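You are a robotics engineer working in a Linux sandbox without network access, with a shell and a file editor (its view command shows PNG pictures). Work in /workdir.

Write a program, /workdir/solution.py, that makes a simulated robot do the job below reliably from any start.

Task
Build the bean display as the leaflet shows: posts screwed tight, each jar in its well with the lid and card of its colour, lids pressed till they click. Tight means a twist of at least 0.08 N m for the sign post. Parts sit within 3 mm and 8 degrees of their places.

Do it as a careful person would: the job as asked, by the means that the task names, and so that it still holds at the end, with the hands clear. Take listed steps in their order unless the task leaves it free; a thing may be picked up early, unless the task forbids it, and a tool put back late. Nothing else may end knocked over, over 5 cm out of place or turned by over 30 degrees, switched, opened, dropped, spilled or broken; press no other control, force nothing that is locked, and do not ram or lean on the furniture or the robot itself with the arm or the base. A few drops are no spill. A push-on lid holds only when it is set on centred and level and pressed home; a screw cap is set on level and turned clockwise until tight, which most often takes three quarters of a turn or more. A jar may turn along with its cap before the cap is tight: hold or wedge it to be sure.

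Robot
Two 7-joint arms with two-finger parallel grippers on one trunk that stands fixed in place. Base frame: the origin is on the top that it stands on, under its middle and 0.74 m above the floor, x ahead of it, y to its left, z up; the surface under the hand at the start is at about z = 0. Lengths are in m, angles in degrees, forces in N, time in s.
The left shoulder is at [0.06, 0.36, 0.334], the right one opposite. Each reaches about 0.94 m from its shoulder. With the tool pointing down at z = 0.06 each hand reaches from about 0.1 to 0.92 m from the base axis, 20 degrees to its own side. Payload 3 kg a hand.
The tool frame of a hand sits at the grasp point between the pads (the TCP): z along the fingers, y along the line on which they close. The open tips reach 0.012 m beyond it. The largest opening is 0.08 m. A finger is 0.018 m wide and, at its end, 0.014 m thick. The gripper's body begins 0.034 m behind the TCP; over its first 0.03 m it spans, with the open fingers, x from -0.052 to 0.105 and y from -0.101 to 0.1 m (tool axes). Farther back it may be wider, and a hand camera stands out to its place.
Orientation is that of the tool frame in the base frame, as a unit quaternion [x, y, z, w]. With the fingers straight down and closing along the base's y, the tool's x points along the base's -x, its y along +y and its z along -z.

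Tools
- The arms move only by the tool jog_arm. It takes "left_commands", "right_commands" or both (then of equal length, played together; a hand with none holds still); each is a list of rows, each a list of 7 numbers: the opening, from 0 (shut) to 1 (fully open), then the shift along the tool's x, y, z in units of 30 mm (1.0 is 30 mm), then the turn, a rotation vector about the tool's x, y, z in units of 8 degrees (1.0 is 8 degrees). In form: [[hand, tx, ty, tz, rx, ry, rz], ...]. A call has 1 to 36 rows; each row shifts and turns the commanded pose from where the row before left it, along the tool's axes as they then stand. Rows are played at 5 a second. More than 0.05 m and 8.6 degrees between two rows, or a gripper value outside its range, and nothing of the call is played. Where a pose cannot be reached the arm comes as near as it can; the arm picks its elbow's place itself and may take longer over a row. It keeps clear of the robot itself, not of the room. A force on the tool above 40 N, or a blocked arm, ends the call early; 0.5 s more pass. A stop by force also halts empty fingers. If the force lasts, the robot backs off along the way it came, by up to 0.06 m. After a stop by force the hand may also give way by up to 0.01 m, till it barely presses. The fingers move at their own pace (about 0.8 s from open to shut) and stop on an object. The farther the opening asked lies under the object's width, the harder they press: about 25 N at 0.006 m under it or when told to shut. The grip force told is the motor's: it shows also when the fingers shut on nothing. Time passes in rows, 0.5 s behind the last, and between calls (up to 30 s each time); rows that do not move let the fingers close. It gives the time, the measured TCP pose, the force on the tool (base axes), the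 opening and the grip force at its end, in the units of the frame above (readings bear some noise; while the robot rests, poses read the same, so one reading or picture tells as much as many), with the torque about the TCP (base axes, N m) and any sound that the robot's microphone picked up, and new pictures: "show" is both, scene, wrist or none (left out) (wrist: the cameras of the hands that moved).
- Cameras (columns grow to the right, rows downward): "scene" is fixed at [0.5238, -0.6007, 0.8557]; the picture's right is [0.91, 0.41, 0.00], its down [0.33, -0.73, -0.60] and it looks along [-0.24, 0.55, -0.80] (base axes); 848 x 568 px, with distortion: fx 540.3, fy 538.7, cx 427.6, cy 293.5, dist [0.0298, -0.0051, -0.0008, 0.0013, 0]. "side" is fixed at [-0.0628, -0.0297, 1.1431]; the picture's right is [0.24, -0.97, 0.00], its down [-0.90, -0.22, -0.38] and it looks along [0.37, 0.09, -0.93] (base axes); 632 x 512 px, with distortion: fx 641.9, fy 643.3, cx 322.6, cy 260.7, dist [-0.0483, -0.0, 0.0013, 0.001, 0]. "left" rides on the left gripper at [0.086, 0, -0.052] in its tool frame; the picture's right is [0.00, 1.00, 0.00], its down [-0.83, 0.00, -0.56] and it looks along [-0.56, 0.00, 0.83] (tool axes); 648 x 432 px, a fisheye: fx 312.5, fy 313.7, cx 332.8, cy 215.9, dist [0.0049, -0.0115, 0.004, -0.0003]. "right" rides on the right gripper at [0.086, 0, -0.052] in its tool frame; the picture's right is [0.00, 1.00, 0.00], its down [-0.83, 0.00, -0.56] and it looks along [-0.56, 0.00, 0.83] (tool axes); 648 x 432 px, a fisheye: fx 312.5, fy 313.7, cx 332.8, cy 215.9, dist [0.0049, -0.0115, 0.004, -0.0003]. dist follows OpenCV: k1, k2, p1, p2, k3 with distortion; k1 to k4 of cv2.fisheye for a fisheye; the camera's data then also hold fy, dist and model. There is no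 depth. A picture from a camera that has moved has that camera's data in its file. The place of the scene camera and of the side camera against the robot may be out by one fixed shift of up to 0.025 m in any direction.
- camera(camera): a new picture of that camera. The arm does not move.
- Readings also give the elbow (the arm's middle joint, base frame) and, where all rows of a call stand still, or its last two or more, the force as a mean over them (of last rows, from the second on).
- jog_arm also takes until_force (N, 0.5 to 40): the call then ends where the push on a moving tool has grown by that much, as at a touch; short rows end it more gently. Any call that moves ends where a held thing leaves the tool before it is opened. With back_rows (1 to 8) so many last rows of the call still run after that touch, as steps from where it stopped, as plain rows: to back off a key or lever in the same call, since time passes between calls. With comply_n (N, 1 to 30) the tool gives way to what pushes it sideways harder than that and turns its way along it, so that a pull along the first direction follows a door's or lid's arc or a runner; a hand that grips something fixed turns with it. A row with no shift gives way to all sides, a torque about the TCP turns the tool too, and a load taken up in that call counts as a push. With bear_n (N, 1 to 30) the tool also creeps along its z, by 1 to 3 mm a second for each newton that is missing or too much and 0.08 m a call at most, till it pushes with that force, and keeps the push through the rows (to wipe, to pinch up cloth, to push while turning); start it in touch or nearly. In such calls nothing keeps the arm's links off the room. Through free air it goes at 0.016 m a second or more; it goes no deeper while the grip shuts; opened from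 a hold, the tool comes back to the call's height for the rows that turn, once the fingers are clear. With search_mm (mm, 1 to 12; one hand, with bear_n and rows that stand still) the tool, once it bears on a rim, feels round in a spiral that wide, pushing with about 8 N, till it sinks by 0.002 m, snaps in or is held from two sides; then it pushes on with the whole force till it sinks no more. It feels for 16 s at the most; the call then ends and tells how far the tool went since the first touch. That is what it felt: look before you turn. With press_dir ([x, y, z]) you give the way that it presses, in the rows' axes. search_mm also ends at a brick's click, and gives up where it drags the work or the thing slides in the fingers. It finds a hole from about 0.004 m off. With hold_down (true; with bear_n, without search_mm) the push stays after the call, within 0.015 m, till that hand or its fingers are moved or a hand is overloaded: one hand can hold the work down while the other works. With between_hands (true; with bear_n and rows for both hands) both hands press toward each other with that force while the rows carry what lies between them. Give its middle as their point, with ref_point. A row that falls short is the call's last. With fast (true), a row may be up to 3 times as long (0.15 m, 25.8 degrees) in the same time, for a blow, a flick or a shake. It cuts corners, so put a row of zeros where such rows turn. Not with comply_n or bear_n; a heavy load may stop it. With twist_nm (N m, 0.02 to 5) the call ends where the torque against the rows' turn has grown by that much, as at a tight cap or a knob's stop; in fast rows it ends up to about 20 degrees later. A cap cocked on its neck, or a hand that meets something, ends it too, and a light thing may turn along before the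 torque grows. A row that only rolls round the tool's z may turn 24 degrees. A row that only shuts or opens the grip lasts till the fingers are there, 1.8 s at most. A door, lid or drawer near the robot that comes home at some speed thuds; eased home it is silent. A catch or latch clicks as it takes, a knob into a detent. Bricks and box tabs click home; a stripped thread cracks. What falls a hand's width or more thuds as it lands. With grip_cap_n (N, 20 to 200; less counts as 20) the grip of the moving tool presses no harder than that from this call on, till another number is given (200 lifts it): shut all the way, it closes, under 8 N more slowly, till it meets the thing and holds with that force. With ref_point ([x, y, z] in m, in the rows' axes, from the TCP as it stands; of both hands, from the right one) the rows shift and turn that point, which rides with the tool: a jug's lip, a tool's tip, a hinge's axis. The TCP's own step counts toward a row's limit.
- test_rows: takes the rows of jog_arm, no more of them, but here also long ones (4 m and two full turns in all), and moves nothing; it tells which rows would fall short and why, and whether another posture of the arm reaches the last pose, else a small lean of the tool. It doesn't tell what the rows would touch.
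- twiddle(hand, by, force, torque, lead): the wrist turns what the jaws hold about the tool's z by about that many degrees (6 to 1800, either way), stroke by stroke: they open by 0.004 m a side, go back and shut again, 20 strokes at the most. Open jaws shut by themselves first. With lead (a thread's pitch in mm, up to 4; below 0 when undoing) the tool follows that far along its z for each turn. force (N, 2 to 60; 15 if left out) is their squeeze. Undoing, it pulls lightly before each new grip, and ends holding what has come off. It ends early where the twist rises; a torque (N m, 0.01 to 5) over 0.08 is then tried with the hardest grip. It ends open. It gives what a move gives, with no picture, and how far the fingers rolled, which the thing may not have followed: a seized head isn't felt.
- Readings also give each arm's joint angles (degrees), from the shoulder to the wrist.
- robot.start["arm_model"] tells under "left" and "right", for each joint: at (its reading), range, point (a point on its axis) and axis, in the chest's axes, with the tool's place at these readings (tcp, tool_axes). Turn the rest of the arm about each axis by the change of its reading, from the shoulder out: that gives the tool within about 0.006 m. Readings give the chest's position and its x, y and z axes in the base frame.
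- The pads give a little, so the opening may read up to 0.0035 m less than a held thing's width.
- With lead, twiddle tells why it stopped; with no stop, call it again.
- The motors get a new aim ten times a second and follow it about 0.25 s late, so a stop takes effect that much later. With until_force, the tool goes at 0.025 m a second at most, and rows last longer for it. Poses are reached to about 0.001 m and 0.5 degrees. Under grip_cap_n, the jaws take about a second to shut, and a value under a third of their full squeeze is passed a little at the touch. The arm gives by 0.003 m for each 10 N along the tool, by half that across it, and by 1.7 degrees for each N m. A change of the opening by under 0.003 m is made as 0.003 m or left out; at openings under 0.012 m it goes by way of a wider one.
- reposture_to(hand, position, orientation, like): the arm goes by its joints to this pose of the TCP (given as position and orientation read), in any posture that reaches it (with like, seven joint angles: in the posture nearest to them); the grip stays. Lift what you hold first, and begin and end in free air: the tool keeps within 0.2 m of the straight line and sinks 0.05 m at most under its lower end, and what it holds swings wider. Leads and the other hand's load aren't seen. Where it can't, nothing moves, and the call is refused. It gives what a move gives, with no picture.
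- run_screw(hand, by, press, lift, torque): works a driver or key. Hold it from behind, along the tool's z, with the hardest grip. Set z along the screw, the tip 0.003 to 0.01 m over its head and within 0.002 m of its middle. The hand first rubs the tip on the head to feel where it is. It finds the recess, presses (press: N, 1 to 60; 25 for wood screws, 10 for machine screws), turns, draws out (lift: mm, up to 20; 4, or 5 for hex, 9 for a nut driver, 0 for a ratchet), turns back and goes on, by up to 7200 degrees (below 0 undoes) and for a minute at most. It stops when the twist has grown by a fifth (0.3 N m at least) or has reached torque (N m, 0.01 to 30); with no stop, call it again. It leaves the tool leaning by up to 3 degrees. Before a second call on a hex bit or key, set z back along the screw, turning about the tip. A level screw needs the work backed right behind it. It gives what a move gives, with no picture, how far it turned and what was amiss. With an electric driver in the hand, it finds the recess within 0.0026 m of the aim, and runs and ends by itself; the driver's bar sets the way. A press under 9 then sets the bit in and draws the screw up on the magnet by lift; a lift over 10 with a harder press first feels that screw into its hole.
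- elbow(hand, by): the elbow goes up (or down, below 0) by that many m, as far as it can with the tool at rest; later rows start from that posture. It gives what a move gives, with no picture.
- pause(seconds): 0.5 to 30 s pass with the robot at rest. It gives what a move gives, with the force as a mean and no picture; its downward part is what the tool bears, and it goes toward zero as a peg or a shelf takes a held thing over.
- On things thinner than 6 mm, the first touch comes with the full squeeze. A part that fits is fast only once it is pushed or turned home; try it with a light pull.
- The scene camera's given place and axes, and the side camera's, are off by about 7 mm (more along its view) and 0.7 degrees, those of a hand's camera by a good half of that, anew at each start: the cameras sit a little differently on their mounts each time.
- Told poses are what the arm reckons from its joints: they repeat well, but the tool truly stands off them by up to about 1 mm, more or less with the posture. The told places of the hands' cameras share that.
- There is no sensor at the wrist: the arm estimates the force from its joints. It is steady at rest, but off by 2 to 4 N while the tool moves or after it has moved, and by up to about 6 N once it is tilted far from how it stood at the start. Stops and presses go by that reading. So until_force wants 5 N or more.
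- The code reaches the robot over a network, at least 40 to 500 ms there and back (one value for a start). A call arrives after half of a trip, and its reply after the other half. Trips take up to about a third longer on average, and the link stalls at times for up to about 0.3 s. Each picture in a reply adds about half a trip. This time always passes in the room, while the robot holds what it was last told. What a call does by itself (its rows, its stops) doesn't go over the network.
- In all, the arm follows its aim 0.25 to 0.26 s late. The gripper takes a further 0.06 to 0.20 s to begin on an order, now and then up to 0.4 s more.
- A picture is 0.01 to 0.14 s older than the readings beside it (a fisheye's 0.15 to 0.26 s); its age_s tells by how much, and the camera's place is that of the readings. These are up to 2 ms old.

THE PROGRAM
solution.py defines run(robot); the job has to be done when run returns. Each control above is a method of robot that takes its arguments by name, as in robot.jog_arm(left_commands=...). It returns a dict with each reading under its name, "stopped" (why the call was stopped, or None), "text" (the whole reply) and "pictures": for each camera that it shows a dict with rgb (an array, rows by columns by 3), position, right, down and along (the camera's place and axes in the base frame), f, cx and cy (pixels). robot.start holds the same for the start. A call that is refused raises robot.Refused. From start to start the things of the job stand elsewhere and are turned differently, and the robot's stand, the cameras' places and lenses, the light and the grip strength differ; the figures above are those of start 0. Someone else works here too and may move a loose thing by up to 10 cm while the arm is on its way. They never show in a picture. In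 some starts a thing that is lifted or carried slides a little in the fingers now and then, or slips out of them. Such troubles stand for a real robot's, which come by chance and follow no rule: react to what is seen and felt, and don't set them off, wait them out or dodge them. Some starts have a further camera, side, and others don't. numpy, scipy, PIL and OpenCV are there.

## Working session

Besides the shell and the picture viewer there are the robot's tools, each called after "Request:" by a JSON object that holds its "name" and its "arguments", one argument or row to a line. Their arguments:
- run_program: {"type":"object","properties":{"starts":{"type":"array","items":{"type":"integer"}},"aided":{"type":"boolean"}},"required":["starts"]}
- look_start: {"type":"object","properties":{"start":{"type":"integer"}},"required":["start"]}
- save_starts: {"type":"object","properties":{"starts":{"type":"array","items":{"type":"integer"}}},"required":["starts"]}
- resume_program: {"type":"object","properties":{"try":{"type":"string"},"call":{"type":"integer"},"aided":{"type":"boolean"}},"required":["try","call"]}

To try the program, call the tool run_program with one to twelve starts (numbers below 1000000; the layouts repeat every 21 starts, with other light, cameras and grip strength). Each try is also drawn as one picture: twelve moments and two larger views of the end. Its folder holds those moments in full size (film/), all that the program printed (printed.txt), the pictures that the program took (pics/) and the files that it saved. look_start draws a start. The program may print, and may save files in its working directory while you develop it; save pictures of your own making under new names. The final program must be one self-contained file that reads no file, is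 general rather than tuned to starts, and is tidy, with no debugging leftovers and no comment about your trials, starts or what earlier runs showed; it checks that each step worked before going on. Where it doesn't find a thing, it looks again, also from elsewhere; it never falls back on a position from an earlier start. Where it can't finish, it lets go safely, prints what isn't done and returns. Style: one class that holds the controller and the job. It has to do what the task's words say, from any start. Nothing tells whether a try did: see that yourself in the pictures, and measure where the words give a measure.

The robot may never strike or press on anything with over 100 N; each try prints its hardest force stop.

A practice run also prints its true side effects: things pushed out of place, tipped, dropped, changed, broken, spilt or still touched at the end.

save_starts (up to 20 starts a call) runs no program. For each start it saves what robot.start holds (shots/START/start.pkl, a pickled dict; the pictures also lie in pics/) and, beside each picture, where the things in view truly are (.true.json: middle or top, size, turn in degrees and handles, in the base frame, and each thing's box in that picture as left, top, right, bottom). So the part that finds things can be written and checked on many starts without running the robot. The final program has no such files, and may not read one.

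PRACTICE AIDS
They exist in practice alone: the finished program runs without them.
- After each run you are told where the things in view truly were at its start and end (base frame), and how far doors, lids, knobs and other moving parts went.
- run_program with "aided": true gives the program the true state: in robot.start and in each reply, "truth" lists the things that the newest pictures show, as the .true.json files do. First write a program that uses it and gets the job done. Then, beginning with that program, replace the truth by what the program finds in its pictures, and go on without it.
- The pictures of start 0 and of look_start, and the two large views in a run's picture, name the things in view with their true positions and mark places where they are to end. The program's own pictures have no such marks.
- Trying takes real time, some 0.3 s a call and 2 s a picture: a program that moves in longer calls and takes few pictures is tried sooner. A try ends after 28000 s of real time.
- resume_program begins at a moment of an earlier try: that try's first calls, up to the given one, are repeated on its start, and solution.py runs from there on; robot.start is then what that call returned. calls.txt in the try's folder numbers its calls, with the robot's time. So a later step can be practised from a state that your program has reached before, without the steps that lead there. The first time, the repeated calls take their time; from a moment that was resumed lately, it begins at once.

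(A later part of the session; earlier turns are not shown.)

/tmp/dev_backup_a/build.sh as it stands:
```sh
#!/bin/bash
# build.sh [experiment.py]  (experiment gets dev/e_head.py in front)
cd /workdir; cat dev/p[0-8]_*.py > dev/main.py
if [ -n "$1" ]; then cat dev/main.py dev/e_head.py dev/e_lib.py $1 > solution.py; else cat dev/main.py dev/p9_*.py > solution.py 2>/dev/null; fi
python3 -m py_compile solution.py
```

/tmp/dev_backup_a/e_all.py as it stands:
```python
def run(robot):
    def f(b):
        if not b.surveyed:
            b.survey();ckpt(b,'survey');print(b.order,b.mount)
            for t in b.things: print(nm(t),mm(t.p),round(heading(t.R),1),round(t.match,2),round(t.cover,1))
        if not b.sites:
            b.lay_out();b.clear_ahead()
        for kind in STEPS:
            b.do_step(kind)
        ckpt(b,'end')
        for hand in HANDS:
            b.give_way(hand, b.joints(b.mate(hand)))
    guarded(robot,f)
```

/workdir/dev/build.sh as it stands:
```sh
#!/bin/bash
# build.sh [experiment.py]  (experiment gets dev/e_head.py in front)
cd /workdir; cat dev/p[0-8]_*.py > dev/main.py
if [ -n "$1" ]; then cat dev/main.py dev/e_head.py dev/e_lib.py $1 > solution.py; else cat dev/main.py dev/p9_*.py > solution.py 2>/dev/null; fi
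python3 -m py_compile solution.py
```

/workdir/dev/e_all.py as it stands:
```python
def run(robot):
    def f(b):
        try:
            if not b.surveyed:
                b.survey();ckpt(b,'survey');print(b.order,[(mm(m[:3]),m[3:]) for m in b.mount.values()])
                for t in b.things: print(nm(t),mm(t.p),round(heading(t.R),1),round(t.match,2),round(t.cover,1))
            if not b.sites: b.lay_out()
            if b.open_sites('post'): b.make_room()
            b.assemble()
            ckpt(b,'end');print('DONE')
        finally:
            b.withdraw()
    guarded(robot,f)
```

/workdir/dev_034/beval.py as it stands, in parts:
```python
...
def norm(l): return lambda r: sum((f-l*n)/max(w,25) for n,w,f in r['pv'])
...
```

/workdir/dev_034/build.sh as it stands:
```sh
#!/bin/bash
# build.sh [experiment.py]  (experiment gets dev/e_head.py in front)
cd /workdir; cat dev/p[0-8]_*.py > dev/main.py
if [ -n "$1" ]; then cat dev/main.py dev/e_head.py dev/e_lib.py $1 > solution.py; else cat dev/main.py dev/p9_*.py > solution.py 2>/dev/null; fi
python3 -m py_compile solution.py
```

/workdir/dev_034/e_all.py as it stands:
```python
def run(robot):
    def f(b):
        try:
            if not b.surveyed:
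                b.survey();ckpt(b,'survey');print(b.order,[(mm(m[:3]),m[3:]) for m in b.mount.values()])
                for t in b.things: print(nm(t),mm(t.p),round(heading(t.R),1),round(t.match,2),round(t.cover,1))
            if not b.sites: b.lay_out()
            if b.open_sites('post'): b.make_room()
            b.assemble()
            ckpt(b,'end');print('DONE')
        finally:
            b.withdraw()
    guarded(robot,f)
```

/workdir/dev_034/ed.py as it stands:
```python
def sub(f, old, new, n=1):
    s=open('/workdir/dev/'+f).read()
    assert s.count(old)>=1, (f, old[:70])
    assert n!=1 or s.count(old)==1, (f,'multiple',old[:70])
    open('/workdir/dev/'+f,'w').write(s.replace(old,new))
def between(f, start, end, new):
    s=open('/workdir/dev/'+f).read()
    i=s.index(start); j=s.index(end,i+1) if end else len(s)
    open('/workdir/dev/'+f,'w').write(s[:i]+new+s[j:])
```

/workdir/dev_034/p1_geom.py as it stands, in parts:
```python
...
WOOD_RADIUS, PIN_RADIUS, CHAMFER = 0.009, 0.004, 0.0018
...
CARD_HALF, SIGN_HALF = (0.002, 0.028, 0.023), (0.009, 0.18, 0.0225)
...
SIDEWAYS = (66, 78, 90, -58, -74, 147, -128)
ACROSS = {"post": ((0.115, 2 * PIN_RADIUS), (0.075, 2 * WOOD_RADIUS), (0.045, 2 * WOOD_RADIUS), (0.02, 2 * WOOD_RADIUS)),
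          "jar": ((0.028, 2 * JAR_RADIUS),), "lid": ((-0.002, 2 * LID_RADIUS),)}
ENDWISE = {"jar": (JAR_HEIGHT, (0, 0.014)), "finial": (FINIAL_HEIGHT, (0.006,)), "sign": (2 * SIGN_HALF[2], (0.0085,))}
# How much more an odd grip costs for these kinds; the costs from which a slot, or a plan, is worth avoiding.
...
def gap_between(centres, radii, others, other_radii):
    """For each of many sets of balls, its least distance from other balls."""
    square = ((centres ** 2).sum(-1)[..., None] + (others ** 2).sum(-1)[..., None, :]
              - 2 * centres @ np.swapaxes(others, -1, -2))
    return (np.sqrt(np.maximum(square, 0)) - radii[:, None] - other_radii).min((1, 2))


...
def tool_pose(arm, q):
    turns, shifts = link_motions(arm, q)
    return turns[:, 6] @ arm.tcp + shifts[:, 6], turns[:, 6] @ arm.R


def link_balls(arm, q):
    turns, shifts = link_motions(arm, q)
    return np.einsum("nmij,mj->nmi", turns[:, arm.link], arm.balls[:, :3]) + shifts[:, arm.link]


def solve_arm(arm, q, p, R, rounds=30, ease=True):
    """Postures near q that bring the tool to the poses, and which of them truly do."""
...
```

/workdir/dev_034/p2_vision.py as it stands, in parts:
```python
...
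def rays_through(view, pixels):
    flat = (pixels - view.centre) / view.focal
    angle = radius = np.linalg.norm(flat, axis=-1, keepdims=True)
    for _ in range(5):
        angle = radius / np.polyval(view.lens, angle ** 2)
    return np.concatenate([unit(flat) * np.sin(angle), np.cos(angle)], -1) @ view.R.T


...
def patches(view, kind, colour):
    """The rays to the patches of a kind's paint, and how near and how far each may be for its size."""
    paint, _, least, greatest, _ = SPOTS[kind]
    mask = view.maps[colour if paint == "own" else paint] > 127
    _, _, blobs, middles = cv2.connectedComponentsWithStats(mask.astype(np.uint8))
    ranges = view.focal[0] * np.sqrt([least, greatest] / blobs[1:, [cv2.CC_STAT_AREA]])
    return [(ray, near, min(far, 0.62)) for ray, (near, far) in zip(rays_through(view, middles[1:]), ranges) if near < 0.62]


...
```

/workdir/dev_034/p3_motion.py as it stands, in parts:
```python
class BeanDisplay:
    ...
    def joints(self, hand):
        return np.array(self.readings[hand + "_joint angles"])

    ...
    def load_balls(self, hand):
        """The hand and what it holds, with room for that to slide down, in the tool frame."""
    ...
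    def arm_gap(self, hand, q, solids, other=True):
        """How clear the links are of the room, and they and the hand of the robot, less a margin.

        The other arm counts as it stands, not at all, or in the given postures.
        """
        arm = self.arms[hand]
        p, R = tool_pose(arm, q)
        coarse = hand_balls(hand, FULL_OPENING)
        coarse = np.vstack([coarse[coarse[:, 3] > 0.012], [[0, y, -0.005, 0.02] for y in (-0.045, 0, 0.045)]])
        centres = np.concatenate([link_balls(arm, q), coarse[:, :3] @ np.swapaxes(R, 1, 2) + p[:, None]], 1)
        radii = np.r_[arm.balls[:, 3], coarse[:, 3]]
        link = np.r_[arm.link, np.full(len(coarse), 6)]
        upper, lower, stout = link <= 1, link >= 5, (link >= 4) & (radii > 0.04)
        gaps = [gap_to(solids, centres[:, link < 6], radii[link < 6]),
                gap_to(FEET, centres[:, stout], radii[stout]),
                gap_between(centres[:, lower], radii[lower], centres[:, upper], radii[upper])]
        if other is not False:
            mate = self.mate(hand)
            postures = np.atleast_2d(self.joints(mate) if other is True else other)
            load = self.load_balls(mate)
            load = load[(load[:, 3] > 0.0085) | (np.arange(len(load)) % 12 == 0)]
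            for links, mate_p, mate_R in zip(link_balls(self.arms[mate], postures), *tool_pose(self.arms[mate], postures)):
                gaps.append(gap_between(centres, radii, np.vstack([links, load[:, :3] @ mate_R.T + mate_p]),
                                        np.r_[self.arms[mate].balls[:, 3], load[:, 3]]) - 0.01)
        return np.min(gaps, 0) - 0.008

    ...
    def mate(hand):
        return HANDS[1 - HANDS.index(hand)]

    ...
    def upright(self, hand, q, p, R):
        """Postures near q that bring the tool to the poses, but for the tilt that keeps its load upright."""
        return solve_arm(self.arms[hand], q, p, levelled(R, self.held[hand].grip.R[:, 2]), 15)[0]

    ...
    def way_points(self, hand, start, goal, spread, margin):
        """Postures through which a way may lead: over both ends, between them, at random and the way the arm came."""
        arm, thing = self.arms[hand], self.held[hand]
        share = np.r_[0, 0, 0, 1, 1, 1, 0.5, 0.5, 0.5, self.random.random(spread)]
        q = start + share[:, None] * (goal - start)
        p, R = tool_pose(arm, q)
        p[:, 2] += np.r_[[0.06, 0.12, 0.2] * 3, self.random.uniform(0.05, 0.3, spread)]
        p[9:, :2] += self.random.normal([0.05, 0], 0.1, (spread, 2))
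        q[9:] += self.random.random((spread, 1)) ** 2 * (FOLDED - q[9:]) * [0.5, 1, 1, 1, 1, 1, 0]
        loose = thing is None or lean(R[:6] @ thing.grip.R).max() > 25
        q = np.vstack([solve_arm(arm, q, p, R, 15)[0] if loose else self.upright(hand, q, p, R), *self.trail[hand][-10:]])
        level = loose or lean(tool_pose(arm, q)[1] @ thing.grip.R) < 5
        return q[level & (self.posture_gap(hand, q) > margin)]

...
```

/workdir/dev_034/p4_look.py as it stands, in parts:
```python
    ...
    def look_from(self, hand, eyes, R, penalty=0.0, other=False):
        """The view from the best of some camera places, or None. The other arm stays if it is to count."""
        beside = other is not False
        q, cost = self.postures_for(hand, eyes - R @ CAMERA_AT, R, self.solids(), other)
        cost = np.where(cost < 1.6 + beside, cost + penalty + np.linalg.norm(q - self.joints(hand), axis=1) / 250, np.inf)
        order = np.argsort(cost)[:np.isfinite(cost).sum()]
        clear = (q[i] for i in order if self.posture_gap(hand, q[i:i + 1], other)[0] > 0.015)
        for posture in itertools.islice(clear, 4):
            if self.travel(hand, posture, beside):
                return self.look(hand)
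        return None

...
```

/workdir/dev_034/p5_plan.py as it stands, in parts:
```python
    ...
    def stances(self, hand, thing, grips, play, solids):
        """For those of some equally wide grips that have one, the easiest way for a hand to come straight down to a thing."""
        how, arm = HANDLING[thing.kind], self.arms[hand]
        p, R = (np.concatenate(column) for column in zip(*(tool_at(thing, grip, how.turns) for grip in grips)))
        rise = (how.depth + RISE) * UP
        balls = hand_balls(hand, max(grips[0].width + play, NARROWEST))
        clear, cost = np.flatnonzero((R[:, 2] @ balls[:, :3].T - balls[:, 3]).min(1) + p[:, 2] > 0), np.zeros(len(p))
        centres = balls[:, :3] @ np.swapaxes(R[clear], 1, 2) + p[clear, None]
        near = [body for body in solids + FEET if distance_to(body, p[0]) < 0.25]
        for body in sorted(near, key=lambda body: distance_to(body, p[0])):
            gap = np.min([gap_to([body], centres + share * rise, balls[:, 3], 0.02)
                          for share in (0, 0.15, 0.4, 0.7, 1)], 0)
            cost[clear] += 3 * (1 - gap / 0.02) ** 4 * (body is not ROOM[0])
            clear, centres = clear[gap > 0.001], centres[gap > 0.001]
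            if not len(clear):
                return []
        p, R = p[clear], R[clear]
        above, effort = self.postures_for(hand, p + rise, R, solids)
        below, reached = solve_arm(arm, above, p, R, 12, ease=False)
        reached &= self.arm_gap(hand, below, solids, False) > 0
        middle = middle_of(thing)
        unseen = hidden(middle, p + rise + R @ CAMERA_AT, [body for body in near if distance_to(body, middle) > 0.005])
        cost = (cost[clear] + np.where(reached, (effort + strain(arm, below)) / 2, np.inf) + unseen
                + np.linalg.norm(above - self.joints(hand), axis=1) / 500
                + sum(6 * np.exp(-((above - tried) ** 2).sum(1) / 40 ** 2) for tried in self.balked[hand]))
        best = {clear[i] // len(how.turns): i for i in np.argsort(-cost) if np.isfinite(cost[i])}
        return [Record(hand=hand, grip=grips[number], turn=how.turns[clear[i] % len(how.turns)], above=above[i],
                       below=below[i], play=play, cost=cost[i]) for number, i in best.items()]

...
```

```bash
cd /workdir && cat > dev/t.py <<'E'
from ed import *
sub('p1_geom.py','''ACROSS = {"post": ((0.115, 2 * PIN_RADIUS), (0.075, 2 * WOOD_RADIUS), (0.045, 2 * WOOD_RADIUS), (0.02, 2 * WOOD_RADIUS)),''',
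'''ACROSS = {"post": ((0.115, 2 * PIN_RADIUS), *((height, 2 * WOOD_RADIUS) for height in (0.075, 0.045, 0.02))),''')
sub('p1_geom.py',''', "sign": (2 * SIGN_HALF[2], (0.0085,))}''','}')
sub('p2_vision.py','''    return [(ray, near, min(far, 0.62)) for ray, (near, far) in zip(rays_through(view, middles[1:]), ranges) if near < 0.62]''',
'''    rays = rays_through(view, middles[1:])
    return [(ray, near, min(far, 0.62)) for ray, (near, far) in zip(rays, ranges) if near < 0.62]''')
sub('p3_motion.py','''            mate = self.mate(hand)
            postures = np.atleast_2d(self.joints(mate) if other is True else other)
            load = self.load_balls(mate)
            load = load[(load[:, 3] > 0.0085) | (np.arange(len(load)) % 12 == 0)]
            for links, mate_p, mate_R in zip(link_balls(self.arms[mate], postures), *tool_pose(self.arms[mate], postures)):
                gaps.append(gap_between(centres, radii, np.vstack([links, load[:, :3] @ mate_R.T + mate_p]),
                                        np.r_[self.arms[mate].balls[:, 3], load[:, 3]]) - 0.01)''',
'''            mate = self.mate(hand)
            mate_arm, postures = self.arms[mate], np.atleast_2d(self.joints(mate) if other is True else other)
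            load = self.load_balls(mate)
            load = load[(load[:, 3] > 0.0085) | (np.arange(len(load)) % 12 == 0)]
            for links, mate_p, mate_R in zip(link_balls(mate_arm, postures), *tool_pose(mate_arm, postures)):
                gaps.append(gap_between(centres, radii, np.vstack([links, load[:, :3] @ mate_R.T + mate_p]),
                                        np.r_[mate_arm.balls[:, 3], load[:, 3]]) - 0.01)''')
sub('p3_motion.py','''        q = np.vstack([solve_arm(arm, q, p, R, 15)[0] if loose else self.upright(hand, q, p, R), *self.trail[hand][-10:]])''',
'''        q = solve_arm(arm, q, p, R, 15)[0] if loose else self.upright(hand, q, p, R)
        q = np.vstack([q, *self.trail[hand][-10:]])''')
sub('p4_look.py','''        cost = np.where(cost < 1.6 + beside, cost + penalty + np.linalg.norm(q - self.joints(hand), axis=1) / 250, np.inf)''',
'''        penalty = penalty + np.linalg.norm(q - self.joints(hand), axis=1) / 250
        cost = np.where(cost < 1.6 + beside, cost + penalty, np.inf)''')
sub('p5_plan.py','''"""For those of some equally wide grips that have one, the easiest way for a hand to come straight down to a thing."""''',
'''"""For each of some equally wide grips, the easiest way, if any, for a hand to come straight down to a thing."""''')
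E
python3 dev/t.py && dev/build.sh && awk 'length>120{print FILENAME":"FNR": "length}' solution.py; wc -l solution.py
```

```text
solution.py:1920: 121
2018 solution.py
```

Request:
{"name": "run_program", "arguments": {
  "starts": [85,86,87,88,89,90,91,92,93,94]
}}

```text
start 85: the program ran to its end; ended at 1677 s after 622 calls; force stops 0; side effects: none; picture: runs/035_start85/film.png
truly, at the start (base frame, m): house blend jar middle [0.422, -0.103, 0.031], turned -26.0 degrees; house blend card middle [0.327, -0.455, 0.028], turned -90.0 degrees; highland coffee jar middle [0.132, -0.091, 0.031], turned 37.0 degrees; highland coffee card middle [0.327, -0.375, 0.028], turned -90.0 degrees; filter coffee jar middle [0.09, 0.108, 0.031], turned 43.0 degrees; filter coffee card middle [0.383, -0.455, 0.028], turned -90.0 degrees; valley coffee jar middle [0.591, 0.149, 0.031], turned 179.0 degrees; valley coffee card middle [0.383, -0.375, 0.028], turned -90.0 degrees; brass finial middle [0.133, 0.207, 0.013], turned 75.0 degrees; brass finial middle [0.086, 0.021, 0.013], turned 157.0 degrees; header sign middle [0.355, -0.104, 0.023], turned -89.0 degrees; jar lid middle [0.246, -0.377, 0.008], turned -133.0 degrees; jar lid middle [0.446, -0.408, 0.008], turned 89.0 degrees; jar lid middle [0.462, -0.512, 0.008], turned 10.0 degrees; jar lid middle [0.42, -0.247, 0.008], turned 63.0 degrees; sign post middle [0.428, 0.061, 0.09], turned -102.0 degrees
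truly, at the end (base frame, m): house blend jar middle [0.259, 0.007, 0.045], turned -87.0 degrees; house blend card middle [0.208, 0.007, 0.037], turned -90.0 degrees; highland coffee jar middle [0.259, -0.079, 0.045], turned 82.0 degrees; highland coffee card middle [0.208, -0.076, 0.037], turned 90.0 degrees; filter coffee jar middle [0.259, -0.161, 0.045], turned 74.0 degrees; filter coffee card middle [0.208, -0.161, 0.037], turned 90.0 degrees; valley coffee jar middle [0.26, -0.246, 0.045], turned 177.0 degrees; valley coffee card middle [0.208, -0.245, 0.037], turned -90.0 degrees; brass finial middle [0.299, 0.046, 0.181], turned 30.0 degrees; brass finial middle [0.299, -0.284, 0.181], turned -171.0 degrees; header sign middle [0.299, -0.12, 0.146], turned -90.0 degrees; jar lid middle [0.259, 0.007, 0.074], turned -43.0 degrees; jar lid middle [0.259, -0.079, 0.074], turned 149.0 degrees; jar lid middle [0.259, -0.161, 0.074], turned 100.0 degrees; jar lid middle [0.26, -0.246, 0.074], turned 47.0 degrees; sign post middle [0.299, 0.046, 0.1], turned -130.0 degrees
The display is built.

start 86: the program ran to its end; ended at 1575 s after 671 calls; force stops 1, the hardest at 52 N; side effects: none; picture: runs/035_start86/film.png
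truly, at the start (base frame, m): house blend jar middle [0.51, 0.16, 0.031], turned 0.0 degrees; house blend card middle [0.298, -0.505, 0.028], turned -75.0 degrees; highland coffee jar middle [0.063, 0.108, 0.031], turned 153.0 degrees; highland coffee card middle [0.278, -0.428, 0.028], turned -75.0 degrees; filter coffee jar middle [0.413, 0.147, 0.031], turned -180.0 degrees; filter coffee card middle [0.352, -0.491, 0.028], turned -75.0 degrees; valley coffee jar middle [0.148, 0.074, 0.031], turned -145.0 degrees; valley coffee card middle [0.332, -0.413, 0.028], turned -75.0 degrees; brass finial middle [0.425, 0.046, 0.013], turned 9.0 degrees; brass finial middle [0.419, -0.267, 0.013], turned -172.0 degrees; header sign middle [0.368, -0.161, 0.023], turned -91.0 degrees; jar lid middle [0.14, -0.529, 0.008], turned -155.0 degrees; jar lid middle [0.44, -0.097, 0.008], turned -94.0 degrees; jar lid middle [0.458, -0.419, 0.008], turned 8.0 degrees; jar lid middle [0.463, -0.505, 0.008], turned -5.0 degrees; sign post middle [0.314, 0.158, 0.09], turned -89.0 degrees
truly, at the end (base frame, m): house blend jar middle [0.265, -0.026, 0.045], turned -59.0 degrees; house blend card middle [0.213, -0.028, 0.037], turned -88.0 degrees; highland coffee jar middle [0.269, -0.11, 0.045], turned 141.0 degrees; highland coffee card middle [0.217, -0.112, 0.037], turned -88.0 degrees; filter coffee jar middle [0.271, -0.195, 0.045], turned 140.0 degrees; filter coffee card middle [0.22, -0.196, 0.037], turned 92.0 degrees; valley coffee jar middle [0.274, -0.277, 0.045], turned -22.0 degrees; valley coffee card middle [0.223, -0.28, 0.037], turned -88.0 degrees; brass finial middle [0.316, -0.316, 0.181], turned -23.0 degrees; brass finial middle [0.303, 0.014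, 0.181], turned 130.0 degrees; header sign middle [0.309, -0.152, 0.146], turned -88.0 degrees; jar lid middle [0.265, -0.026, 0.074], turned 77.0 degrees; jar lid middle [0.269, -0.11, 0.074], turned -107.0 degrees; jar lid middle [0.271, -0.195, 0.074], turned 25.0 degrees; jar lid middle [0.274, -0.277, 0.074], turned 92.0 degrees; sign post middle [0.303, 0.014, 0.1], turned -100.0 degrees
The display is built.

start 87: the program ran to its end; ended at 1669 s after 687 calls; force stops 0; side effects: none; picture: runs/035_start87/film.png
truly, at the start (base frame, m): house blend jar middle [0.389, 0.049, 0.031], turned -150.0 degrees; house blend card middle [0.289, -0.499, 0.028], turned -96.0 degrees; highland coffee jar middle [0.178, 0.257, 0.031], turned 179.0 degrees; highland coffee card middle [0.297, -0.42, 0.028], turned -96.0 degrees; filter coffee jar middle [0.032, 0.211, 0.031], turned 51.0 degrees; filter coffee card middle [0.344, -0.505, 0.028], turned -96.0 degrees; valley coffee jar middle [0.008, 0.099, 0.031], turned 118.0 degrees; valley coffee card middle [0.352, -0.425, 0.028], turned -96.0 degrees; brass finial middle [0.094, -0.082, 0.013], turned -1.0 degrees; brass finial middle [0.281, 0.349, 0.013], turned -133.0 degrees; header sign middle [0.314, -0.123, 0.023], turned -91.0 degrees; jar lid middle [0.199, -0.506, 0.008], turned -163.0 degrees; jar lid middle [0.379, -0.038, 0.008], turned -160.0 degrees; jar lid middle [0.195, -0.382, 0.008], turned -24.0 degrees; jar lid middle [0.376, -0.329, 0.008], turned 12.0 degrees; sign post middle [0.262, 0.187, 0.09], turned -84.0 degrees
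truly, at the end (base frame, m): house blend jar middle [0.227, -0.013, 0.045], turned -107.0 degrees; house blend card middle [0.175, -0.01, 0.037], turned 88.0 degrees; highland coffee jar middle [0.224, -0.097, 0.045], turned -100.0 degrees; highland coffee card middle [0.172, -0.094, 0.037], turned 88.0 degrees; filter coffee jar middle [0.219, -0.181, 0.045], turned 169.0 degrees; filter coffee card middle [0.169, -0.178, 0.037], turned 88.0 degrees; valley coffee jar middle [0.217, -0.264, 0.045], turned 147.0 degrees; valley coffee card middle [0.165, -0.263, 0.037], turned -92.0 degrees; brass finial middle [0.255, -0.305, 0.181], turned -63.0 degrees; brass finial middle [0.268, 0.025, 0.181], turned -89.0 degrees; header sign middle [0.261, -0.14, 0.146], turned 88.0 degrees; jar lid middle [0.227, -0.013, 0.074], turned 120.0 degrees; jar lid middle [0.224, -0.097, 0.074], turned -130.0 degrees; jar lid middle [0.219, -0.181, 0.074], turned -42.0 degrees; jar lid middle [0.217, -0.264, 0.074], turned 99.0 degrees; sign post middle [0.268, 0.025, 0.1], turned -88.0 degrees
The display is built.

start 88: the program ran to its end; ended at 1742 s after 710 calls; force stops 0; side effects: none; picture: runs/035_start88/film.png
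truly, at the start (base frame, m): house blend jar middle [0.388, 0.266, 0.031], turned -125.0 degrees; house blend card middle [0.279, -0.522, 0.028], turned -89.0 degrees; highland coffee jar middle [0.106, 0.063, 0.031], turned 131.0 degrees; highland coffee card middle [0.278, -0.442, 0.028], turned -89.0 degrees; filter coffee jar middle [0.071, 0.203, 0.031], turned 0.0 degrees; filter coffee card middle [0.335, -0.521, 0.028], turned -89.0 degrees; valley coffee jar middle [0.229, 0.081, 0.031], turned 61.0 degrees; valley coffee card middle [0.334, -0.441, 0.028], turned -89.0 degrees; brass finial middle [0.398, -0.397, 0.013], turned 176.0 degrees; brass finial middle [0.468, -0.002, 0.013], turned 31.0 degrees; header sign middle [0.358, -0.178, 0.023], turned -89.0 degrees; jar lid middle [0.127, -0.576, 0.008], turned -1.0 degrees; jar lid middle [0.458, -0.159, 0.008], turned -16.0 degrees; jar lid middle [0.462, -0.499, 0.008], turned 139.0 degrees; jar lid middle [0.438, -0.247, 0.008], turned -120.0 degrees; sign post middle [0.366, 0.115, 0.09], turned -74.0 degrees
truly, at the end (base frame, m): house blend jar middle [0.266, -0.028, 0.045], turned -122.0 degrees; house blend card middle [0.215, -0.031, 0.037], turned -87.0 degrees; highland coffee jar middle [0.269, -0.112, 0.045], turned 163.0 degrees; highland coffee card middle [0.219, -0.115, 0.037], turned -87.0 degrees; filter coffee jar middle [0.273, -0.196, 0.045], turned 110.0 degrees; filter coffee card middle [0.223, -0.198, 0.037], turned 93.0 degrees; valley coffee jar middle [0.278, -0.28, 0.045], turned -86.0 degrees; valley coffee card middle [0.227, -0.282, 0.037], turned 93.0 degrees; brass finial middle [0.319, -0.317, 0.181], turned -99.0 degrees; brass finial middle [0.304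, 0.013, 0.181], turned -42.0 degrees; header sign middle [0.311, -0.151, 0.146], turned -87.0 degrees; jar lid middle [0.266, -0.028, 0.074], turned -14.0 degrees; jar lid middle [0.269, -0.112, 0.074], turned -29.0 degrees; jar lid middle [0.273, -0.196, 0.074], turned -159.0 degrees; jar lid middle [0.278, -0.28, 0.074], turned 47.0 degrees; sign post middle [0.32, -0.317, 0.1], turned -102.0 degrees
The display is built.

start 89: the program ran to its end; ended at 1733 s after 681 calls; force stops 0; side effects: none; picture: runs/035_start89/film.png
truly, at the start (base frame, m): house blend jar middle [0.113, 0.106, 0.031], turned 15.0 degrees; house blend card middle [0.328, -0.49, 0.028], turned -91.0 degrees; highland coffee jar middle [0.238, 0.091, 0.031], turned 140.0 degrees; highland coffee card middle [0.329, -0.41, 0.028], turned -91.0 degrees; filter coffee jar middle [0.421, -0.105, 0.031], turned 0.0 degrees; filter coffee card middle [0.384, -0.492, 0.028], turned -91.0 degrees; valley coffee jar middle [0.267, 0.243, 0.031], turned 79.0 degrees; valley coffee card middle [0.385, -0.412, 0.028], turned -91.0 degrees; brass finial middle [0.461, 0.111, 0.013], turned 179.0 degrees; brass finial middle [0.093, -0.103, 0.013], turned -45.0 degrees; header sign middle [0.354, -0.162, 0.023], turned -91.0 degrees; jar lid middle [0.274, -0.603, 0.008], turned -99.0 degrees; jar lid middle [0.445, -0.004, 0.008], turned 51.0 degrees; jar lid middle [0.112, -0.225, 0.008], turned -66.0 degrees; jar lid middle [0.451, -0.282, 0.008], turned -21.0 degrees; sign post middle [0.398, 0.145, 0.09], turned -90.0 degrees
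truly, at the end (base frame, m): house blend jar middle [0.26, -0.021, 0.045], turned -75.0 degrees; house blend card middle [0.209, -0.022, 0.037], turned -90.0 degrees; highland coffee jar middle [0.261, -0.105, 0.045], turned 115.0 degrees; highland coffee card middle [0.21, -0.105, 0.037], turned -90.0 degrees; filter coffee jar middle [0.26, -0.188, 0.045], turned -15.0 degrees; filter coffee card middle [0.21, -0.189, 0.037], turned 90.0 degrees; valley coffee jar middle [0.26, -0.274, 0.045], turned -175.0 degrees; valley coffee card middle [0.21, -0.273, 0.037], turned -90.0 degrees; brass finial middle [0.301, -0.311, 0.181], turned 118.0 degrees; brass finial middle [0.3, 0.018, 0.181], turned 76.0 degrees; header sign middle [0.3, -0.147, 0.146], turned 90.0 degrees; jar lid middle [0.26, -0.021, 0.074], turned -79.0 degrees; jar lid middle [0.261, -0.105, 0.074], turned 67.0 degrees; jar lid middle [0.26, -0.188, 0.074], turned -52.0 degrees; jar lid middle [0.26, -0.274, 0.074], turned -66.0 degrees; sign post middle [0.301, -0.311, 0.1], turned -143.0 degrees
The display is built.

start 90: the program ran to its end; ended at 1541 s after 633 calls; force stops 0; side effects: none; picture: runs/035_start90/film.png
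truly, at the start (base frame, m): house blend jar middle [0.254, 0.079, 0.031], turned 146.0 degrees; house blend card middle [0.292, -0.501, 0.028], turned -95.0 degrees; highland coffee jar middle [0.126, -0.207, 0.031], turned 125.0 degrees; highland coffee card middle [0.298, -0.421, 0.028], turned -95.0 degrees; filter coffee jar middle [0.195, 0.198, 0.031], turned -64.0 degrees; filter coffee card middle [0.347, -0.505, 0.028], turned -95.0 degrees; valley coffee jar middle [0.343, 0.288, 0.031], turned 114.0 degrees; valley coffee card middle [0.354, -0.426, 0.028], turned -95.0 degrees; brass finial middle [0.147, 0.029, 0.013], turned 19.0 degrees; brass finial middle [0.505, 0.136, 0.013], turned 107.0 degrees; header sign middle [0.355, -0.147, 0.023], turned -90.0 degrees; jar lid middle [0.142, -0.461, 0.008], turned -2.0 degrees; jar lid middle [0.419, -0.103, 0.008], turned -177.0 degrees; jar lid middle [0.439, -0.349, 0.008], turned 164.0 degrees; jar lid middle [0.424, -0.528, 0.008], turned 18.0 degrees; sign post middle [0.375, 0.194, 0.09], turned -87.0 degrees
truly, at the end (base frame, m): house blend jar middle [0.266, -0.025, 0.045], turned 58.0 degrees; house blend card middle [0.214, -0.029, 0.037], turned -87.0 degrees; highland coffee jar middle [0.27, -0.111, 0.045], turned -167.0 degrees; highland coffee card middle [0.219, -0.113, 0.037], turned -87.0 degrees; filter coffee jar middle [0.274, -0.195, 0.045], turned -31.0 degrees; filter coffee card middle [0.223, -0.197, 0.037], turned 93.0 degrees; valley coffee jar middle [0.279, -0.278, 0.045], turned -109.0 degrees; valley coffee card middle [0.227, -0.281, 0.037], turned -87.0 degrees; brass finial middle [0.304, 0.015, 0.181], turned 96.0 degrees; brass finial middle [0.32, -0.315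, 0.181], turned 19.0 degrees; header sign middle [0.313, -0.149, 0.146], turned -87.0 degrees; jar lid middle [0.266, -0.025, 0.074], turned -154.0 degrees; jar lid middle [0.27, -0.111, 0.074], turned 155.0 degrees; jar lid middle [0.274, -0.195, 0.074], turned 167.0 degrees; jar lid middle [0.279, -0.278, 0.074], turned 96.0 degrees; sign post middle [0.32, -0.315, 0.1], turned -127.0 degrees
The display is built.

start 91: the program ran to its end; ended at 1552 s after 669 calls; force stops 0; side effects: none; picture: runs/035_start91/film.png
truly, at the start (base frame, m): house blend jar middle [0.074, -0.194, 0.031], turned -64.0 degrees; house blend card middle [0.382, -0.509, 0.028], turned -105.0 degrees; highland coffee jar middle [0.441, -0.029, 0.031], turned -132.0 degrees; highland coffee card middle [0.403, -0.432, 0.028], turned -105.0 degrees; filter coffee jar middle [0.532, 0.134, 0.031], turned 27.0 degrees; filter coffee card middle [0.436, -0.524, 0.028], turned -105.0 degrees; valley coffee jar middle [0.267, 0.105, 0.031], turned -41.0 degrees; valley coffee card middle [0.457, -0.447, 0.028], turned -105.0 degrees; brass finial middle [0.481, -0.163, 0.013], turned -165.0 degrees; brass finial middle [0.1, 0.234, 0.013], turned -75.0 degrees; header sign middle [0.357, -0.169, 0.023], turned -87.0 degrees; jar lid middle [0.169, -0.508, 0.008], turned 16.0 degrees; jar lid middle [0.418, -0.185, 0.008], turned -96.0 degrees; jar lid middle [0.265, -0.419, 0.008], turned -125.0 degrees; jar lid middle [0.464, -0.316, 0.008], turned 163.0 degrees; sign post middle [0.403, 0.123, 0.09], turned -85.0 degrees
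truly, at the end (base frame, m): house blend jar middle [0.261, -0.019, 0.045], turned 160.0 degrees; house blend card middle [0.209, -0.02, 0.037], turned -90.0 degrees; highland coffee jar middle [0.259, -0.104, 0.045], turned -118.0 degrees; highland coffee card middle [0.209, -0.104, 0.037], turned -90.0 degrees; filter coffee jar middle [0.26, -0.187, 0.045], turned 13.0 degrees; filter coffee card middle [0.21, -0.189, 0.037], turned 90.0 degrees; valley coffee jar middle [0.262, -0.272, 0.045], turned -116.0 degrees; valley coffee card middle [0.21, -0.272, 0.037], turned -90.0 degrees; brass finial middle [0.302, -0.31, 0.181], turned 119.0 degrees; brass finial middle [0.299, 0.02, 0.181], turned -90.0 degrees; header sign middle [0.301, -0.146, 0.146], turned -90.0 degrees; jar lid middle [0.261, -0.019, 0.074], turned -121.0 degrees; jar lid middle [0.259, -0.104, 0.074], turned -129.0 degrees; jar lid middle [0.26, -0.187, 0.074], turned -50.0 degrees; jar lid middle [0.262, -0.272, 0.074], turned -62.0 degrees; sign post middle [0.302, -0.311, 0.1], turned -134.0 degrees
The display is built.

start 92: the program ran to its end; ended at 1377 s after 581 calls; force stops 0; side effects: none; picture: runs/035_start92/film.png
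truly, at the start (base frame, m): house blend jar middle [0.046, 0.209, 0.031], turned 25.0 degrees; house blend card middle [0.352, -0.399, 0.028], turned -85.0 degrees; highland coffee jar middle [0.135, 0.191, 0.031], turned -71.0 degrees; highland coffee card middle [0.345, -0.319, 0.028], turned -85.0 degrees; filter coffee jar middle [0.117, 0.103, 0.031], turned 2.0 degrees; filter coffee card middle [0.408, -0.394, 0.028], turned -85.0 degrees; valley coffee jar middle [0.324, 0.259, 0.031], turned -88.0 degrees; valley coffee card middle [0.401, -0.314, 0.028], turned -85.0 degrees; brass finial middle [0.441, -0.1, 0.013], turned -27.0 degrees; brass finial middle [0.428, 0.126, 0.013], turned -66.0 degrees; header sign middle [0.354, 0.003, 0.023], turned -91.0 degrees; jar lid middle [0.25, -0.426, 0.008], turned 152.0 degrees; jar lid middle [0.447, 0.045, 0.008], turned -146.0 degrees; jar lid middle [0.216, -0.311, 0.008], turned -19.0 degrees; jar lid middle [0.447, -0.168, 0.008], turned -154.0 degrees; sign post middle [0.428, 0.269, 0.09], turned -73.0 degrees
truly, at the end (base frame, m): house blend jar middle [0.259, 0.103, 0.045], turned 72.0 degrees; house blend card middle [0.208, 0.105, 0.037], turned 89.0 degrees; highland coffee jar middle [0.259, 0.021, 0.045], turned -116.0 degrees; highland coffee card middle [0.207, 0.021, 0.037], turned -90.0 degrees; filter coffee jar middle [0.258, -0.062, 0.045], turned -13.0 degrees; filter coffee card middle [0.206, -0.063, 0.037], turned -91.0 degrees; valley coffee jar middle [0.257, -0.149, 0.045], turned 1.0 degrees; valley coffee card middle [0.206, -0.147, 0.037], turned -91.0 degrees; brass finial middle [0.299, 0.143, 0.181], turned -87.0 degrees; brass finial middle [0.296, -0.187, 0.181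], turned -86.0 degrees; header sign middle [0.297, -0.023, 0.146], turned -91.0 degrees; jar lid middle [0.259, 0.103, 0.074], turned 33.0 degrees; jar lid middle [0.259, 0.021, 0.074], turned -146.0 degrees; jar lid middle [0.258, -0.062, 0.074], turned 10.0 degrees; jar lid middle [0.257, -0.149, 0.074], turned 40.0 degrees; sign post middle [0.296, -0.187, 0.1], turned -112.0 degrees
The display is built.

start 93: the program ran to its end; ended at 1697 s after 639 calls; force stops 1, the hardest at 40 N; side effects: none; picture: runs/035_start93/film.png
truly, at the start (base frame, m): house blend jar middle [0.219, 0.355, 0.031], turned -33.0 degrees; house blend card middle [0.272, -0.392, 0.028], turned -92.0 degrees; highland coffee jar middle [0.011, 0.098, 0.031], turned 72.0 degrees; highland coffee card middle [0.275, -0.312, 0.028], turned -92.0 degrees; filter coffee jar middle [0.341, 0.332, 0.031], turned 79.0 degrees; filter coffee card middle [0.328, -0.393, 0.028], turned -92.0 degrees; valley coffee jar middle [0.171, 0.253, 0.031], turned -70.0 degrees; valley coffee card middle [0.331, -0.313, 0.028], turned -92.0 degrees; brass finial middle [0.425, 0.002, 0.013], turned -94.0 degrees; brass finial middle [0.089, 0.195, 0.013], turned -36.0 degrees; header sign middle [0.318, -0.002, 0.023], turned -83.0 degrees; jar lid middle [0.195, -0.502, 0.008], turned -76.0 degrees; jar lid middle [0.411, -0.187, 0.008], turned -103.0 degrees; jar lid middle [0.297, -0.514, 0.008], turned 100.0 degrees; jar lid middle [0.502, -0.334, 0.008], turned 117.0 degrees; sign post middle [0.412, 0.189, 0.09], turned -98.0 degrees
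truly, at the end (base frame, m): house blend jar middle [0.238, 0.051, 0.045], turned -128.0 degrees; house blend card middle [0.187, 0.056, 0.037], turned 85.0 degrees; highland coffee jar middle [0.232, -0.032, 0.045], turned 52.0 degrees; highland coffee card middle [0.18, -0.028, 0.037], turned 85.0 degrees; filter coffee jar middle [0.224, -0.116, 0.045], turned 148.0 degrees; filter coffee card middle [0.172, -0.11, 0.037], turned -95.0 degrees; valley coffee jar middle [0.217, -0.2, 0.045], turned 75.0 degrees; valley coffee card middle [0.165, -0.194, 0.037], turned -95.0 degrees; brass finial middle [0.252, -0.242, 0.181], turned 172.0 degrees; brass finial middle [0.282, 0.086, 0.181], turned -26.0 degrees; header sign middle [0.266, -0.079, 0.146], turned -95.0 degrees; jar lid middle [0.238, 0.051, 0.074], turned 144.0 degrees; jar lid middle [0.232, -0.032, 0.074], turned -64.0 degrees; jar lid middle [0.224, -0.116, 0.074], turned -161.0 degrees; jar lid middle [0.217, -0.2, 0.074], turned -99.0 degrees; sign post middle [0.252, -0.242, 0.1], turned -147.0 degrees
The display is built.

start 94: the program ran to its end; ended at 1601 s after 606 calls; force stops 0; side effects: none; picture: runs/035_start94/film.png
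truly, at the start (base frame, m): house blend jar middle [0.302, 0.3, 0.031], turned -167.0 degrees; house blend card middle [0.305, -0.4, 0.028], turned -90.0 degrees; highland coffee jar middle [0.043, 0.184, 0.031], turned -29.0 degrees; highland coffee card middle [0.306, -0.32, 0.028], turned -90.0 degrees; filter coffee jar middle [0.102, 0.095, 0.031], turned 164.0 degrees; filter coffee card middle [0.361, -0.4, 0.028], turned -90.0 degrees; valley coffee jar middle [0.255, 0.189, 0.031], turned 4.0 degrees; valley coffee card middle [0.362, -0.32, 0.028], turned -90.0 degrees; brass finial middle [0.535, 0.209, 0.013], turned 1.0 degrees; brass finial middle [0.44, 0.009, 0.013], turned -167.0 degrees; header sign middle [0.369, -0.072, 0.023], turned -96.0 degrees; jar lid middle [0.463, -0.384, 0.008], turned 172.0 degrees; jar lid middle [0.449, -0.257, 0.008], turned -77.0 degrees; jar lid middle [0.198, -0.429, 0.008], turned -13.0 degrees; jar lid middle [0.109, -0.231, 0.008], turned 59.0 degrees; sign post middle [0.452, 0.215, 0.09], turned -86.0 degrees
truly, at the end (base frame, m): house blend jar middle [0.258, 0.056, 0.045], turned -123.0 degrees; house blend card middle [0.208, 0.056, 0.037], turned 90.0 degrees; highland coffee jar middle [0.257, -0.028, 0.045], turned -89.0 degrees; highland coffee card middle [0.208, -0.027, 0.037], turned 90.0 degrees; filter coffee jar middle [0.257, -0.111, 0.045], turned 178.0 degrees; filter coffee card middle [0.207, -0.11, 0.037], turned -90.0 degrees; valley coffee jar middle [0.257, -0.195, 0.045], turned -132.0 degrees; valley coffee card middle [0.206, -0.195, 0.037], turned -90.0 degrees; brass finial middle [0.297, -0.235, 0.181], turned -179.0 degrees; brass finial middle [0.299, 0.095, 0.181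], turned 43.0 degrees; header sign middle [0.298, -0.069, 0.146], turned -90.0 degrees; jar lid middle [0.258, 0.056, 0.074], turned -145.0 degrees; jar lid middle [0.257, -0.028, 0.074], turned -18.0 degrees; jar lid middle [0.257, -0.111, 0.074], turned 47.0 degrees; jar lid middle [0.257, -0.195, 0.074], turned 104.0 degrees; sign post middle [0.299, 0.095, 0.1], turned -114.0 degrees
The display is built.
```

```bash
cd /workdir && cp solution.py solution_035.py && rm -rf dev_035 && mkdir dev_035 && cp dev/*.py dev/*.sh dev_035/; ls runs/035_start86 | head; head -c 600 runs/035_start86/calls.txt; for s in 86 93; do echo "## $s"; grep -n -i -E "40 N|above|exceed|stopped|thud" runs/035_start$s/calls.txt | cut -c1-260 | head -20; done
```

```text
calls.txt
film
film.png
pics
printed.txt
solution.py
1 1.2 s jog_arm
2 2.0 s jog_arm
3 4.2 s reposture_to
4 5.6 s reposture_to
5 7.5 s reposture_to
6 8.5 s jog_arm
7 12.0 s reposture_to
8 15.0 s reposture_to
9 15.9 s jog_arm
10 18.0 s reposture_to
11 19.0 s jog_arm
12 21.9 s reposture_to
13 24.4 s reposture_to
14 26.9 s reposture_to
15 27.9 s jog_arm
16 29.6 s reposture_to
17 30.6 s jog_arm
18 33.0 s reposture_to
19 35.2 s reposture_to
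20 36.2 s jog_arm
21 39.0 s reposture_to
22 40.0 s jog_arm
23 41.9 s reposture_to
24 42.9 s jog_arm
25 45.3 s reposture_to
26 47.0 s jog_arm
27 49.6 s reposture_to
28 51.4 s jog_arm
29 53.6 s reposture_to
30 55.7 ## 86
## 93
```

View /workdir/runs/035_start86/film.png

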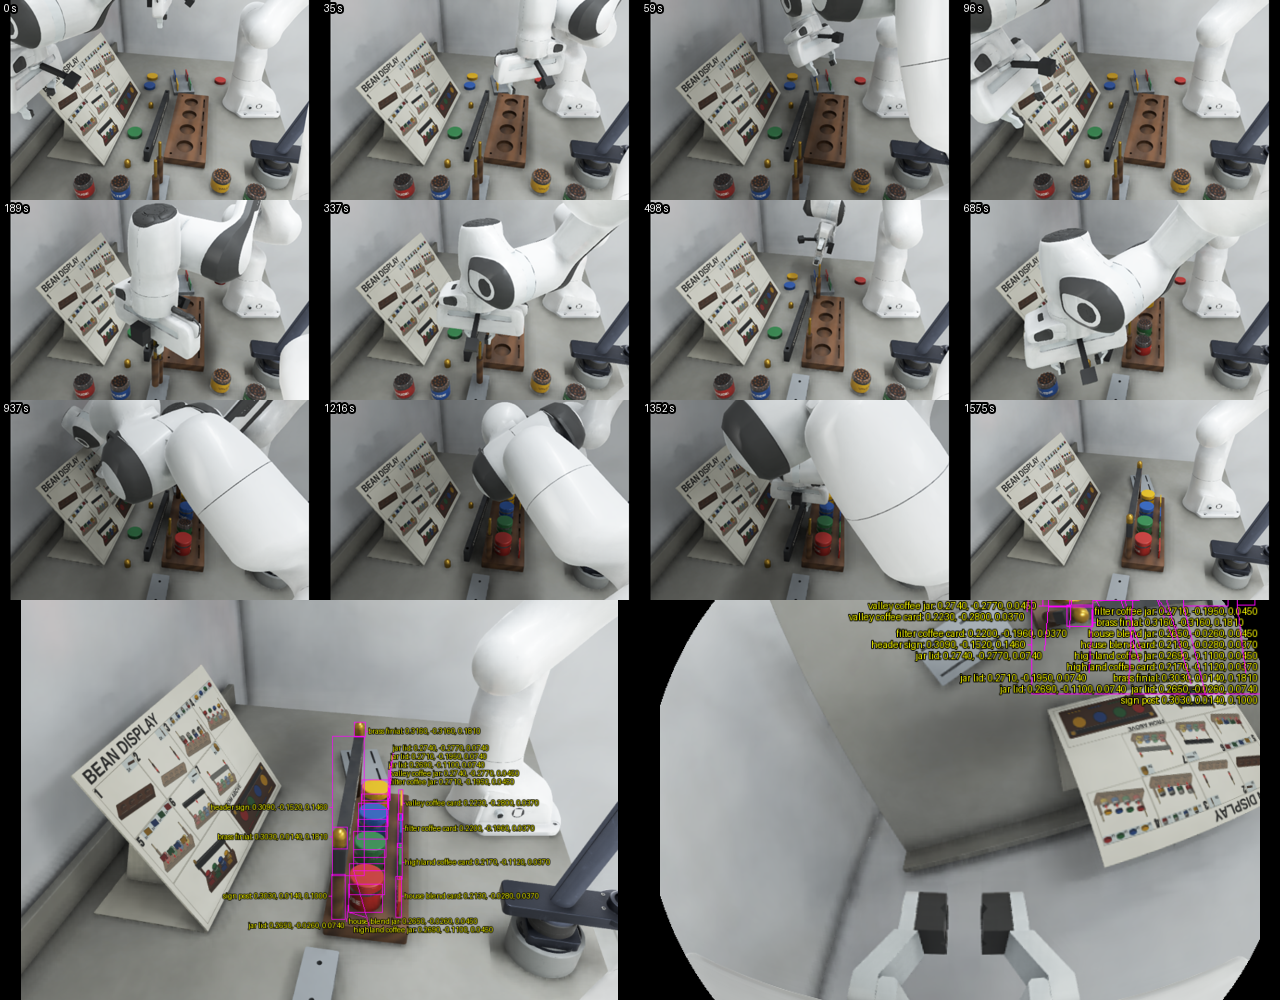

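```bash
cd /workdir && dev/build.sh dev/e_all.py && for r in runs/02[5-9]_* runs/03[1-4]_*; do if [ -f $r/log.txt ] && ! grep -q "TEST DROP" $r/log.txt; then echo -n "$(basename $r): "; grep -h RELOCATE $r/log.txt | awk '{printf "%s ", $NF}'; echo; fi; done | awk 'NF>1{print} {n++} END{print n" runs"}'
```

```text
025_start14: ] ] 
025_start21: ] ] ] 
025_start23: ] 
027_start27: ] 
027_start29: ] 
027_start30: ] ] 
027_start32: ] ] 0.] 
027_start36: ] -69.3] ] 
027_start38: ] ] 
027_start39: ] 0.] 
027_start41: -30.5] ] -147.1] ] ] ] ] ] ] ] ] ] ] ] ] 
028_start24: jar 
028_start39: lid 
028_start41: jar FOUND',mm(thing.p-p),'lean',lean(thing.R).round(),round(thing.match,2)) 
029_start46: lid 
029_start49: lid 
029_start51: post card 
029_start53: finial 
032_start54: post FOUND',mm(thing.p-p),'lean',lean(thing.R).round(),round(thing.match,2)) 
032_start55: jar 
032_start56: jar jar FOUND',mm(thing.p-p),'lean',lean(thing.R).round(),round(thing.match,2)) 
032_start59: jar 
032_start63: jar 
034_start79: jar 
034_start80: post 
034_start81: jar jar card 
034_start83: jar finial 
034_start84: jar 
49 runs
```

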